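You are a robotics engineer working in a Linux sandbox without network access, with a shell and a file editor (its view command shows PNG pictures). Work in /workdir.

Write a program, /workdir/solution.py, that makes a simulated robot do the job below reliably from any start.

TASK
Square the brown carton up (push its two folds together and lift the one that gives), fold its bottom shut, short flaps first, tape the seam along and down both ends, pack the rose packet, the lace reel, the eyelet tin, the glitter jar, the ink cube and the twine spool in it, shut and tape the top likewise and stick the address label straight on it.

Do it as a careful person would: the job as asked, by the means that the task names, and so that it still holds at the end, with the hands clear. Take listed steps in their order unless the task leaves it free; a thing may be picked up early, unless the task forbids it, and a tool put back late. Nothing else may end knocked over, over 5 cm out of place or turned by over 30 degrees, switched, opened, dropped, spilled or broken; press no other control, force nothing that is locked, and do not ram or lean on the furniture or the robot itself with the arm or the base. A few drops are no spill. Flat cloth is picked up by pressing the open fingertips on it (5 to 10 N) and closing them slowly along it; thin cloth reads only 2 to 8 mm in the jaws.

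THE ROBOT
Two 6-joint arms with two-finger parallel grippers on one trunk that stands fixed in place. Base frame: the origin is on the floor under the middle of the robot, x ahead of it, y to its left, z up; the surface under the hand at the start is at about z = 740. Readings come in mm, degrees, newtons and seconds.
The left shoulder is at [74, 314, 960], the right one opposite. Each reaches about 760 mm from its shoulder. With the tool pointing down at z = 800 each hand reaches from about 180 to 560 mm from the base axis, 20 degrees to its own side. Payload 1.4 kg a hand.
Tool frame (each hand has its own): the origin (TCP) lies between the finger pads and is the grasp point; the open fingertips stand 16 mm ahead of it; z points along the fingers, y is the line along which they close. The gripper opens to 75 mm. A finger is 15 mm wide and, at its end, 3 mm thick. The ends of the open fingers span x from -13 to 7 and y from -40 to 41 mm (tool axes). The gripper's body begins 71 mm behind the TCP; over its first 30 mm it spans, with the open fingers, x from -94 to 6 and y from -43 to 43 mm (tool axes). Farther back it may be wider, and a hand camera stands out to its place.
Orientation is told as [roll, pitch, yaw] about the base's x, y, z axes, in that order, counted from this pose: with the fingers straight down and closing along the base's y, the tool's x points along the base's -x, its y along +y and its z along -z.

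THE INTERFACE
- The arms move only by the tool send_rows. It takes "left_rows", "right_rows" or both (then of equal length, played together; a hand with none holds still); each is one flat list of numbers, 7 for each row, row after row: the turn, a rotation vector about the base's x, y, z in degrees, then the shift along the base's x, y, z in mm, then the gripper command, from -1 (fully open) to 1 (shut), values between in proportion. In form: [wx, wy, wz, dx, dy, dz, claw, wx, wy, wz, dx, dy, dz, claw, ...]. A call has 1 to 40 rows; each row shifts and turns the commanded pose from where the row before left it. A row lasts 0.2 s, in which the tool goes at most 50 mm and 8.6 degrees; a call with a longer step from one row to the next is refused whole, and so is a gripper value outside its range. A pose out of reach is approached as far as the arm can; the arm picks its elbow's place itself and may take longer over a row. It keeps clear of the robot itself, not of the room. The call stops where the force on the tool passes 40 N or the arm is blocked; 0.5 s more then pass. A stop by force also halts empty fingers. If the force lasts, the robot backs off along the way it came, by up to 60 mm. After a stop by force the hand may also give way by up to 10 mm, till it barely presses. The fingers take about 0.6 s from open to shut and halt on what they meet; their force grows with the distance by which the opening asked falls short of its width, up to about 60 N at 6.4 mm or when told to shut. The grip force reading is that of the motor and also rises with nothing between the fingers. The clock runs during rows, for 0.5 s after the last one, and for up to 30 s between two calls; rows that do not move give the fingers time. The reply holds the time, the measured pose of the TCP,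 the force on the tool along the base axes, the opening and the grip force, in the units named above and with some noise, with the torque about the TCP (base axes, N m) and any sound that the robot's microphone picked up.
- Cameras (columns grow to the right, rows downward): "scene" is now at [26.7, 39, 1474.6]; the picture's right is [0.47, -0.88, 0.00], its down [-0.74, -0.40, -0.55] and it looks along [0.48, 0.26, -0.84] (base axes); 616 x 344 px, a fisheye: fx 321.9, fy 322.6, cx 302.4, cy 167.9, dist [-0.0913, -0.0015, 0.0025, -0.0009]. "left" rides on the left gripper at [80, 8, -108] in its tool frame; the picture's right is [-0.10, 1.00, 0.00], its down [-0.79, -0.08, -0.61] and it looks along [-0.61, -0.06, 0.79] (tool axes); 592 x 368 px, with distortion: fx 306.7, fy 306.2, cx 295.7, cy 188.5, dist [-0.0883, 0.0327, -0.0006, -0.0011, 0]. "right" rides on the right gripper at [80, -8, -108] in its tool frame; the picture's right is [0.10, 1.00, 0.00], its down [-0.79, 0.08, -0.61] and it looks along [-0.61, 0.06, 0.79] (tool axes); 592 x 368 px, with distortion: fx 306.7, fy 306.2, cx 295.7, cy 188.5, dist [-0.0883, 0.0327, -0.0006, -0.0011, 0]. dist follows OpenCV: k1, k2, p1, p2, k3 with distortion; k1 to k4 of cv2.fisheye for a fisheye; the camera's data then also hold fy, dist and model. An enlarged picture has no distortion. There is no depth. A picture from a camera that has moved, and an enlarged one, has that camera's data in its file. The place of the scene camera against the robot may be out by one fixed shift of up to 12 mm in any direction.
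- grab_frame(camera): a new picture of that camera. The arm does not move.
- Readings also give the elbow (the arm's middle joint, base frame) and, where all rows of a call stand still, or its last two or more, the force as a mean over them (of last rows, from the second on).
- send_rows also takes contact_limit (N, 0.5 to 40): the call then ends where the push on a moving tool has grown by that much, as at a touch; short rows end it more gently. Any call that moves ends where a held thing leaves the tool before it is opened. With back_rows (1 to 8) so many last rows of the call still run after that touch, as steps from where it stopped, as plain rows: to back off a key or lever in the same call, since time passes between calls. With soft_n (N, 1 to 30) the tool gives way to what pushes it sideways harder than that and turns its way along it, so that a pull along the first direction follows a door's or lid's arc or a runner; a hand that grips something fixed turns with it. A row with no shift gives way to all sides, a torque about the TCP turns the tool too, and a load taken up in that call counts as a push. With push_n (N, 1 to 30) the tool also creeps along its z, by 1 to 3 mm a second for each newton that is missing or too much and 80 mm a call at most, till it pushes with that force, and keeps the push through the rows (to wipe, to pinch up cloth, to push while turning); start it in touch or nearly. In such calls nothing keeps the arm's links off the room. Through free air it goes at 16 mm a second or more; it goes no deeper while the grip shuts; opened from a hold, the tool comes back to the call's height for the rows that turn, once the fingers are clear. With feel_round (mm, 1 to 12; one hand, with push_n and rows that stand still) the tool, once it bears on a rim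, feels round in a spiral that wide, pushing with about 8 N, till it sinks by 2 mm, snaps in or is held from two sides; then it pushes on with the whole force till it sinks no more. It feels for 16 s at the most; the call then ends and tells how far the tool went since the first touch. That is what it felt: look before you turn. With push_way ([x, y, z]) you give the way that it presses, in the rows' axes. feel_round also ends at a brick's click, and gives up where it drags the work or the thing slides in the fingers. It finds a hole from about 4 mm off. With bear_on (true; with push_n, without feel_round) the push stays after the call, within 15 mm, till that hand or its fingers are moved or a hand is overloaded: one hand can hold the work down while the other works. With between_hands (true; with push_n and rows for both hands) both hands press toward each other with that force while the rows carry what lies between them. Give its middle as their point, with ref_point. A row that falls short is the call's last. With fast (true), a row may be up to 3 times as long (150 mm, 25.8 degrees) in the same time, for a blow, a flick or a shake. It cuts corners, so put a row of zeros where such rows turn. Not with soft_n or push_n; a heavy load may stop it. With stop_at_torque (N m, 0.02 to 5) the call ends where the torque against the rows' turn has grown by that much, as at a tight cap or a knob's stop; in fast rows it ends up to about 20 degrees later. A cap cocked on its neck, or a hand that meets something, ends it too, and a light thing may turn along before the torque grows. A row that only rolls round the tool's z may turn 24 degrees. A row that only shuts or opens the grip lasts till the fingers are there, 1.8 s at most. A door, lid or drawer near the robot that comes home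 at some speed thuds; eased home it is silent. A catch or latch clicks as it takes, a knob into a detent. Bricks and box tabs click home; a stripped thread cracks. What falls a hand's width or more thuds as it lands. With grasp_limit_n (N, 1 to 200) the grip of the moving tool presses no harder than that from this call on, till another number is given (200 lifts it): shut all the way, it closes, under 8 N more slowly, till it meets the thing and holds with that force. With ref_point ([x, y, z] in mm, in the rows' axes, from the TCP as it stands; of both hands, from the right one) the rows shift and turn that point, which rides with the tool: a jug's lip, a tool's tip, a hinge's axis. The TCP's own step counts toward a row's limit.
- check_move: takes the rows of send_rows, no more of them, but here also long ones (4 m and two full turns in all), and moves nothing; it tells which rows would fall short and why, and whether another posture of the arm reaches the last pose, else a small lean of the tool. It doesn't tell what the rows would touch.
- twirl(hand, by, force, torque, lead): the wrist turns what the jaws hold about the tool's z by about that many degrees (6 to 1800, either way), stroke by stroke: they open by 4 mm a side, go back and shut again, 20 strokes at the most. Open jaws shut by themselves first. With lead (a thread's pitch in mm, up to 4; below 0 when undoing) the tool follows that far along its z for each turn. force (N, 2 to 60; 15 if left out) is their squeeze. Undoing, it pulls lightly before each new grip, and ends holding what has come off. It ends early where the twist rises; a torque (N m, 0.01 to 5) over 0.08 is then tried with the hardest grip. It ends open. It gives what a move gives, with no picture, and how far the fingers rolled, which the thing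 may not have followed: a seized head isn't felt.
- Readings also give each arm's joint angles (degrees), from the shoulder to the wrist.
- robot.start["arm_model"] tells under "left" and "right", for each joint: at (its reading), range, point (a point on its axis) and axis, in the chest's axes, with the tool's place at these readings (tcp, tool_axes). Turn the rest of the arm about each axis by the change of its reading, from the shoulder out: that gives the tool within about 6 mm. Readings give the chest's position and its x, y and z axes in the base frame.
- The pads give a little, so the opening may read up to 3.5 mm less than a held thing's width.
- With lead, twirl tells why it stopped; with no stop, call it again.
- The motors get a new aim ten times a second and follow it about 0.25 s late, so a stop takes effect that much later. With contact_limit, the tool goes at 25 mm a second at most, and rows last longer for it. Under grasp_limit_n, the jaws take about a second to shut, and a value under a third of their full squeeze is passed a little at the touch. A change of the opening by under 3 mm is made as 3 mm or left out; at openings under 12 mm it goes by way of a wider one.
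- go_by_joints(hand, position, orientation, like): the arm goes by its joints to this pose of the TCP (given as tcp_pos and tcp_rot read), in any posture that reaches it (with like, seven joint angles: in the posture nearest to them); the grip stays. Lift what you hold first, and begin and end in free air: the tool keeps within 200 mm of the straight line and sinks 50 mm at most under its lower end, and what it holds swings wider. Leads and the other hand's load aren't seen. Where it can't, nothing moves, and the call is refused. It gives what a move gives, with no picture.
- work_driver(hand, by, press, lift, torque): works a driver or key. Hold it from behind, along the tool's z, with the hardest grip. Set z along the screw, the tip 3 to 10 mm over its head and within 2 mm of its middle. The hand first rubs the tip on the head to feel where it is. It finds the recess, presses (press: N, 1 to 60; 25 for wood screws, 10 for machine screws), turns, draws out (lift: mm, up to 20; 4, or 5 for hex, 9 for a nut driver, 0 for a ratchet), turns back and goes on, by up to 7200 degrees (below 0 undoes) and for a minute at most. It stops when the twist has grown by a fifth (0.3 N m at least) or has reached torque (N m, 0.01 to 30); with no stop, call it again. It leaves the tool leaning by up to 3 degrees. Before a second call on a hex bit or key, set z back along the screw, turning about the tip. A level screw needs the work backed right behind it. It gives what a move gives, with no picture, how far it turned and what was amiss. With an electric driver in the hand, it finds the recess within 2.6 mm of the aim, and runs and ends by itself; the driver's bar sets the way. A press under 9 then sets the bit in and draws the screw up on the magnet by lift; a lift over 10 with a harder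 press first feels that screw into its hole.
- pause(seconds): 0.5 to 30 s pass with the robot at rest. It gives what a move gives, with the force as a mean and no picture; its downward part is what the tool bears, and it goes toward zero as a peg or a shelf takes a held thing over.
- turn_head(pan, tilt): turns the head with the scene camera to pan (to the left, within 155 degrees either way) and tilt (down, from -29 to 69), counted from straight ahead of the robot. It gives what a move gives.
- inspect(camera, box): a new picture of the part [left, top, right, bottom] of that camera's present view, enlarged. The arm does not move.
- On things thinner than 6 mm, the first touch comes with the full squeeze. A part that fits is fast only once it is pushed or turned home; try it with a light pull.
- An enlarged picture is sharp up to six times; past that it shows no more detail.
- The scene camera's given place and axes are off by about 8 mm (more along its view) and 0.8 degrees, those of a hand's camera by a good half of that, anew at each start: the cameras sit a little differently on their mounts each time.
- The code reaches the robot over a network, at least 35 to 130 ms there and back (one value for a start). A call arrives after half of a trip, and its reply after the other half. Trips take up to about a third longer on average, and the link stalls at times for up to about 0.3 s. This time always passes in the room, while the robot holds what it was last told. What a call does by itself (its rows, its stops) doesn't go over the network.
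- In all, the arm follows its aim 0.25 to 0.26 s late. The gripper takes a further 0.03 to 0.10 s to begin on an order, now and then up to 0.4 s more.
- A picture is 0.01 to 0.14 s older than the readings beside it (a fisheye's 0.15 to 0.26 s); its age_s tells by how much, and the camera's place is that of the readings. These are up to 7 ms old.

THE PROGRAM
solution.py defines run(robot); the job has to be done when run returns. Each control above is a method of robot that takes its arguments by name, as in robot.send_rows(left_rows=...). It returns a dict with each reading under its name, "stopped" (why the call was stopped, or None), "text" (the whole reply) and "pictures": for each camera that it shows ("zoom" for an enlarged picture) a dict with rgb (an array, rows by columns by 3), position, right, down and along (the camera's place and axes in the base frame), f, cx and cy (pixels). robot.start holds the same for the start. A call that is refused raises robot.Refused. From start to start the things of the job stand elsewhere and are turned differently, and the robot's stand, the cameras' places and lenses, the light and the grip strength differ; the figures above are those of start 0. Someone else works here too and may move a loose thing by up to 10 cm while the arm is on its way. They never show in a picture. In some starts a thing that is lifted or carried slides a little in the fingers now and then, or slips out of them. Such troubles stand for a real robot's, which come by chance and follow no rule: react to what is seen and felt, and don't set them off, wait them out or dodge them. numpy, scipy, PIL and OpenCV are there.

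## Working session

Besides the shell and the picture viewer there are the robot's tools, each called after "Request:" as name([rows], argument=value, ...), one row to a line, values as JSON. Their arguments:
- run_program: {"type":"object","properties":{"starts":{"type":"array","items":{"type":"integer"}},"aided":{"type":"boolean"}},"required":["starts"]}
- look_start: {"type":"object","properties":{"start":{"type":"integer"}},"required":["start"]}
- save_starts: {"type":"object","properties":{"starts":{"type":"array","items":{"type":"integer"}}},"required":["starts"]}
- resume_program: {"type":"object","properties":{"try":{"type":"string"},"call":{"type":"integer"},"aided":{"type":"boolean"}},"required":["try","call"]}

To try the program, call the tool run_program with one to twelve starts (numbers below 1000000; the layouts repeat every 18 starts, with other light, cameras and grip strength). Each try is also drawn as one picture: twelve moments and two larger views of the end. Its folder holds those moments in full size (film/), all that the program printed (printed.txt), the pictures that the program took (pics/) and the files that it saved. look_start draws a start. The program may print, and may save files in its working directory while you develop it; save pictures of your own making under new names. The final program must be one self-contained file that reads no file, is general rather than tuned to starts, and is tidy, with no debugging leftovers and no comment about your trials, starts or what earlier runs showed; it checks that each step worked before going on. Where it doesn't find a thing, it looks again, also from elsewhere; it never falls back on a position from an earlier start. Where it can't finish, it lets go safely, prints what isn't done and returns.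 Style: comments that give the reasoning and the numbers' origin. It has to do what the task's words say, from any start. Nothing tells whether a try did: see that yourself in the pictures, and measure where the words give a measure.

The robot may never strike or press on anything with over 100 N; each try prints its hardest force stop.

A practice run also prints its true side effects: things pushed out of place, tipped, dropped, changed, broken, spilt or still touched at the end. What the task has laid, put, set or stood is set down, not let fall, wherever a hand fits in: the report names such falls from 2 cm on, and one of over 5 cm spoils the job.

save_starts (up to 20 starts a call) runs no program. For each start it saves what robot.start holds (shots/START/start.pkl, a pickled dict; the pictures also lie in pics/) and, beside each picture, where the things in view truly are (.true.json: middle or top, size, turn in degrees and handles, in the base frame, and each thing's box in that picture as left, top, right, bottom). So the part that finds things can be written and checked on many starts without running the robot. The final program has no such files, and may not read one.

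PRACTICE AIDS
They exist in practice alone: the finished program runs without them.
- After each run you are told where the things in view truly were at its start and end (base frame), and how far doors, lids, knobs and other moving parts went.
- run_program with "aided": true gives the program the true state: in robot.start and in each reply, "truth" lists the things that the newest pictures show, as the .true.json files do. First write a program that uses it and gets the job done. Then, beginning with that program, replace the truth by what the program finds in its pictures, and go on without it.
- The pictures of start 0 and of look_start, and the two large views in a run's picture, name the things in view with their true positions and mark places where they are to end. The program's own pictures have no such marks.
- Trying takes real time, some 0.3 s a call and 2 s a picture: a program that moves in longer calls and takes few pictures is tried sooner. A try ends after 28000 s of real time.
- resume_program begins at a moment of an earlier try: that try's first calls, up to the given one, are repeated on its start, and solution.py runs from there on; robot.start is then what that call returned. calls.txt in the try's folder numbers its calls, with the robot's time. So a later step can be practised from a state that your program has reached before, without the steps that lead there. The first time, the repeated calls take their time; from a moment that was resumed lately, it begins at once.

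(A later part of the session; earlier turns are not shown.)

View /workdir/runs/115_start308/film.png

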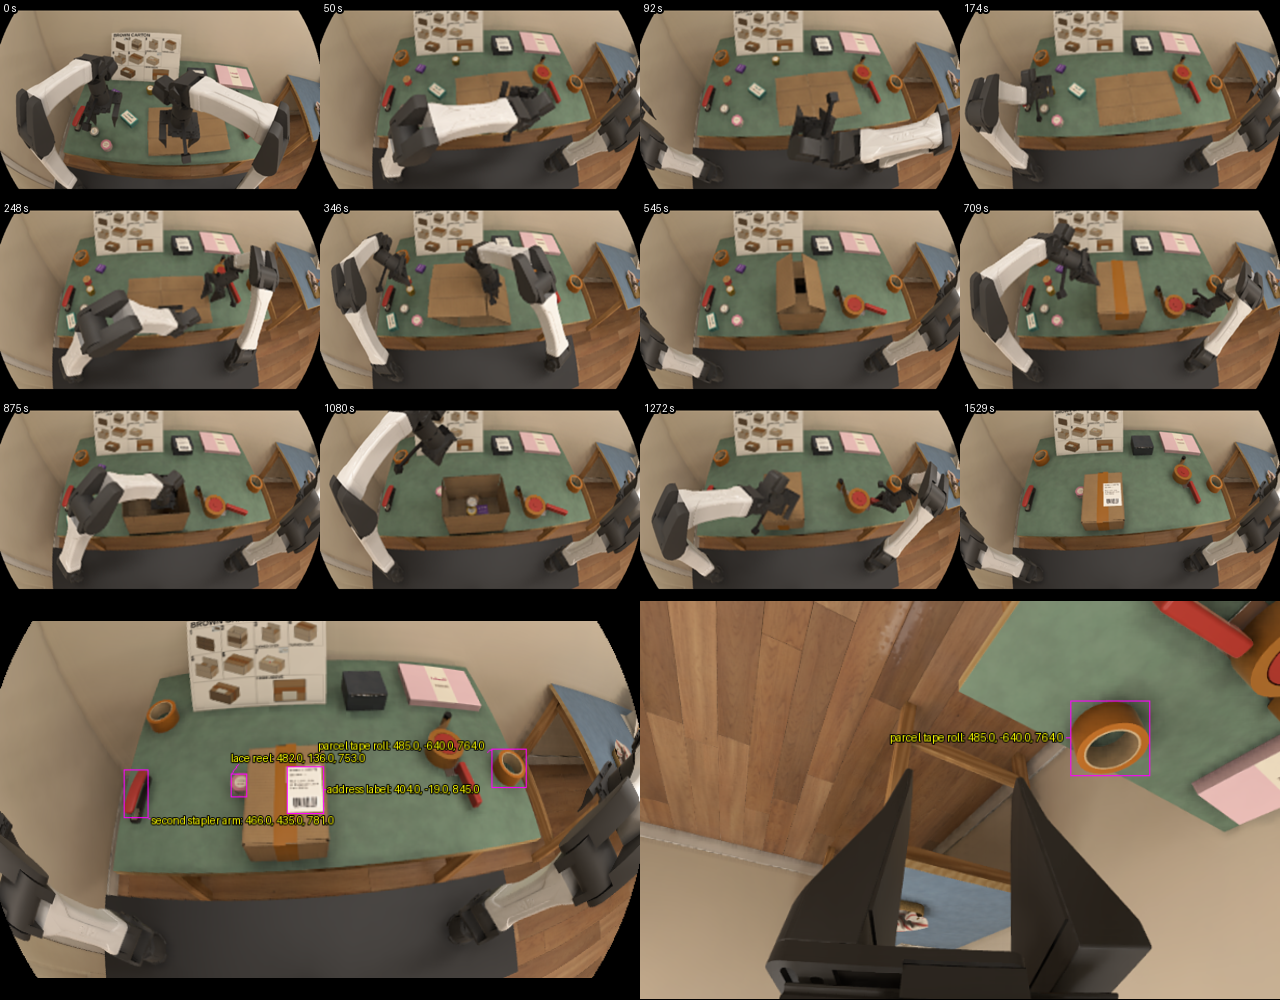

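View /workdir/runs/115_start307/film.png

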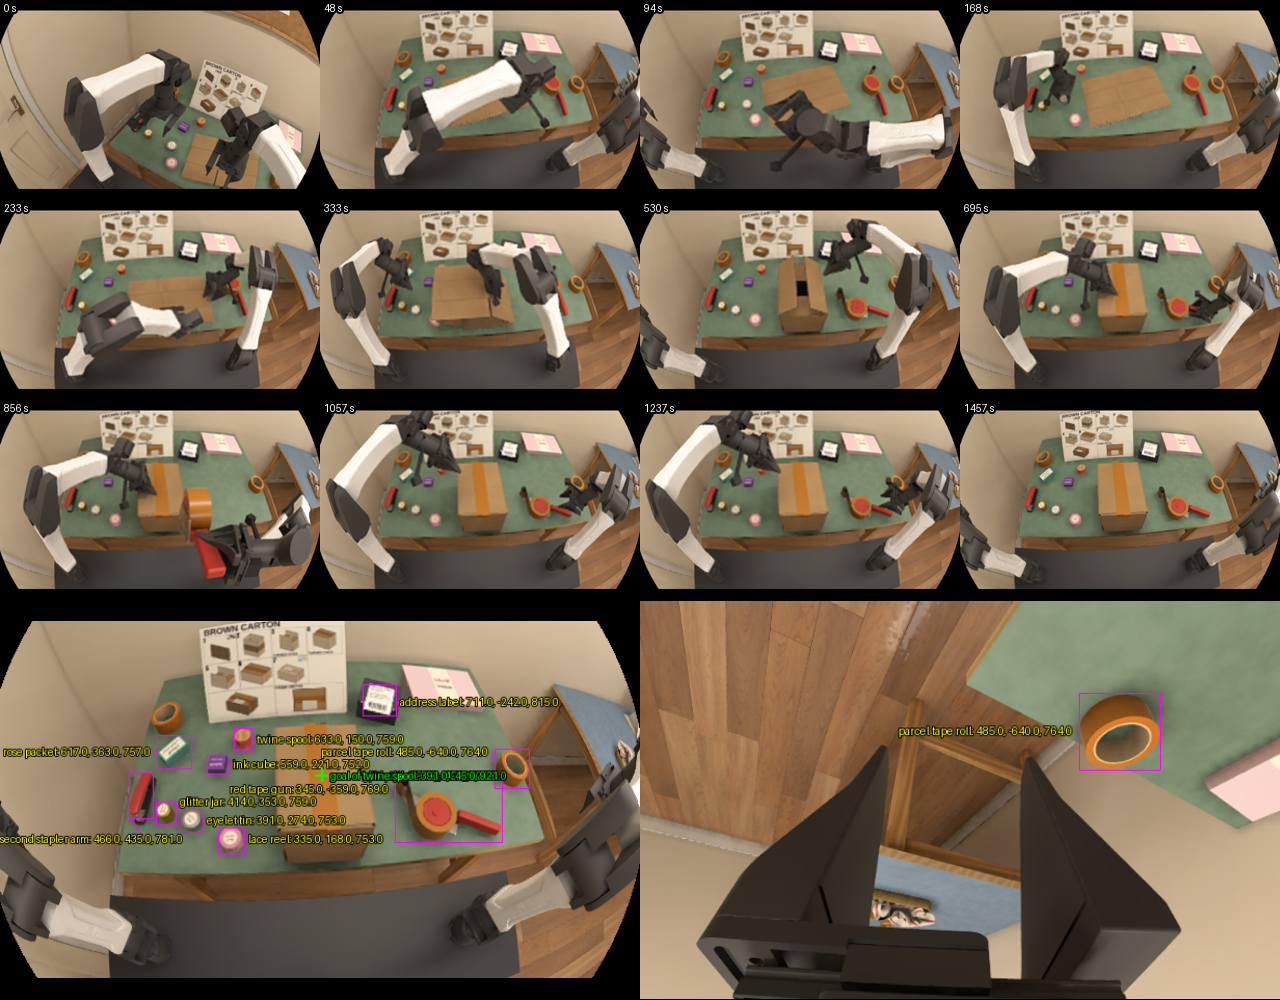

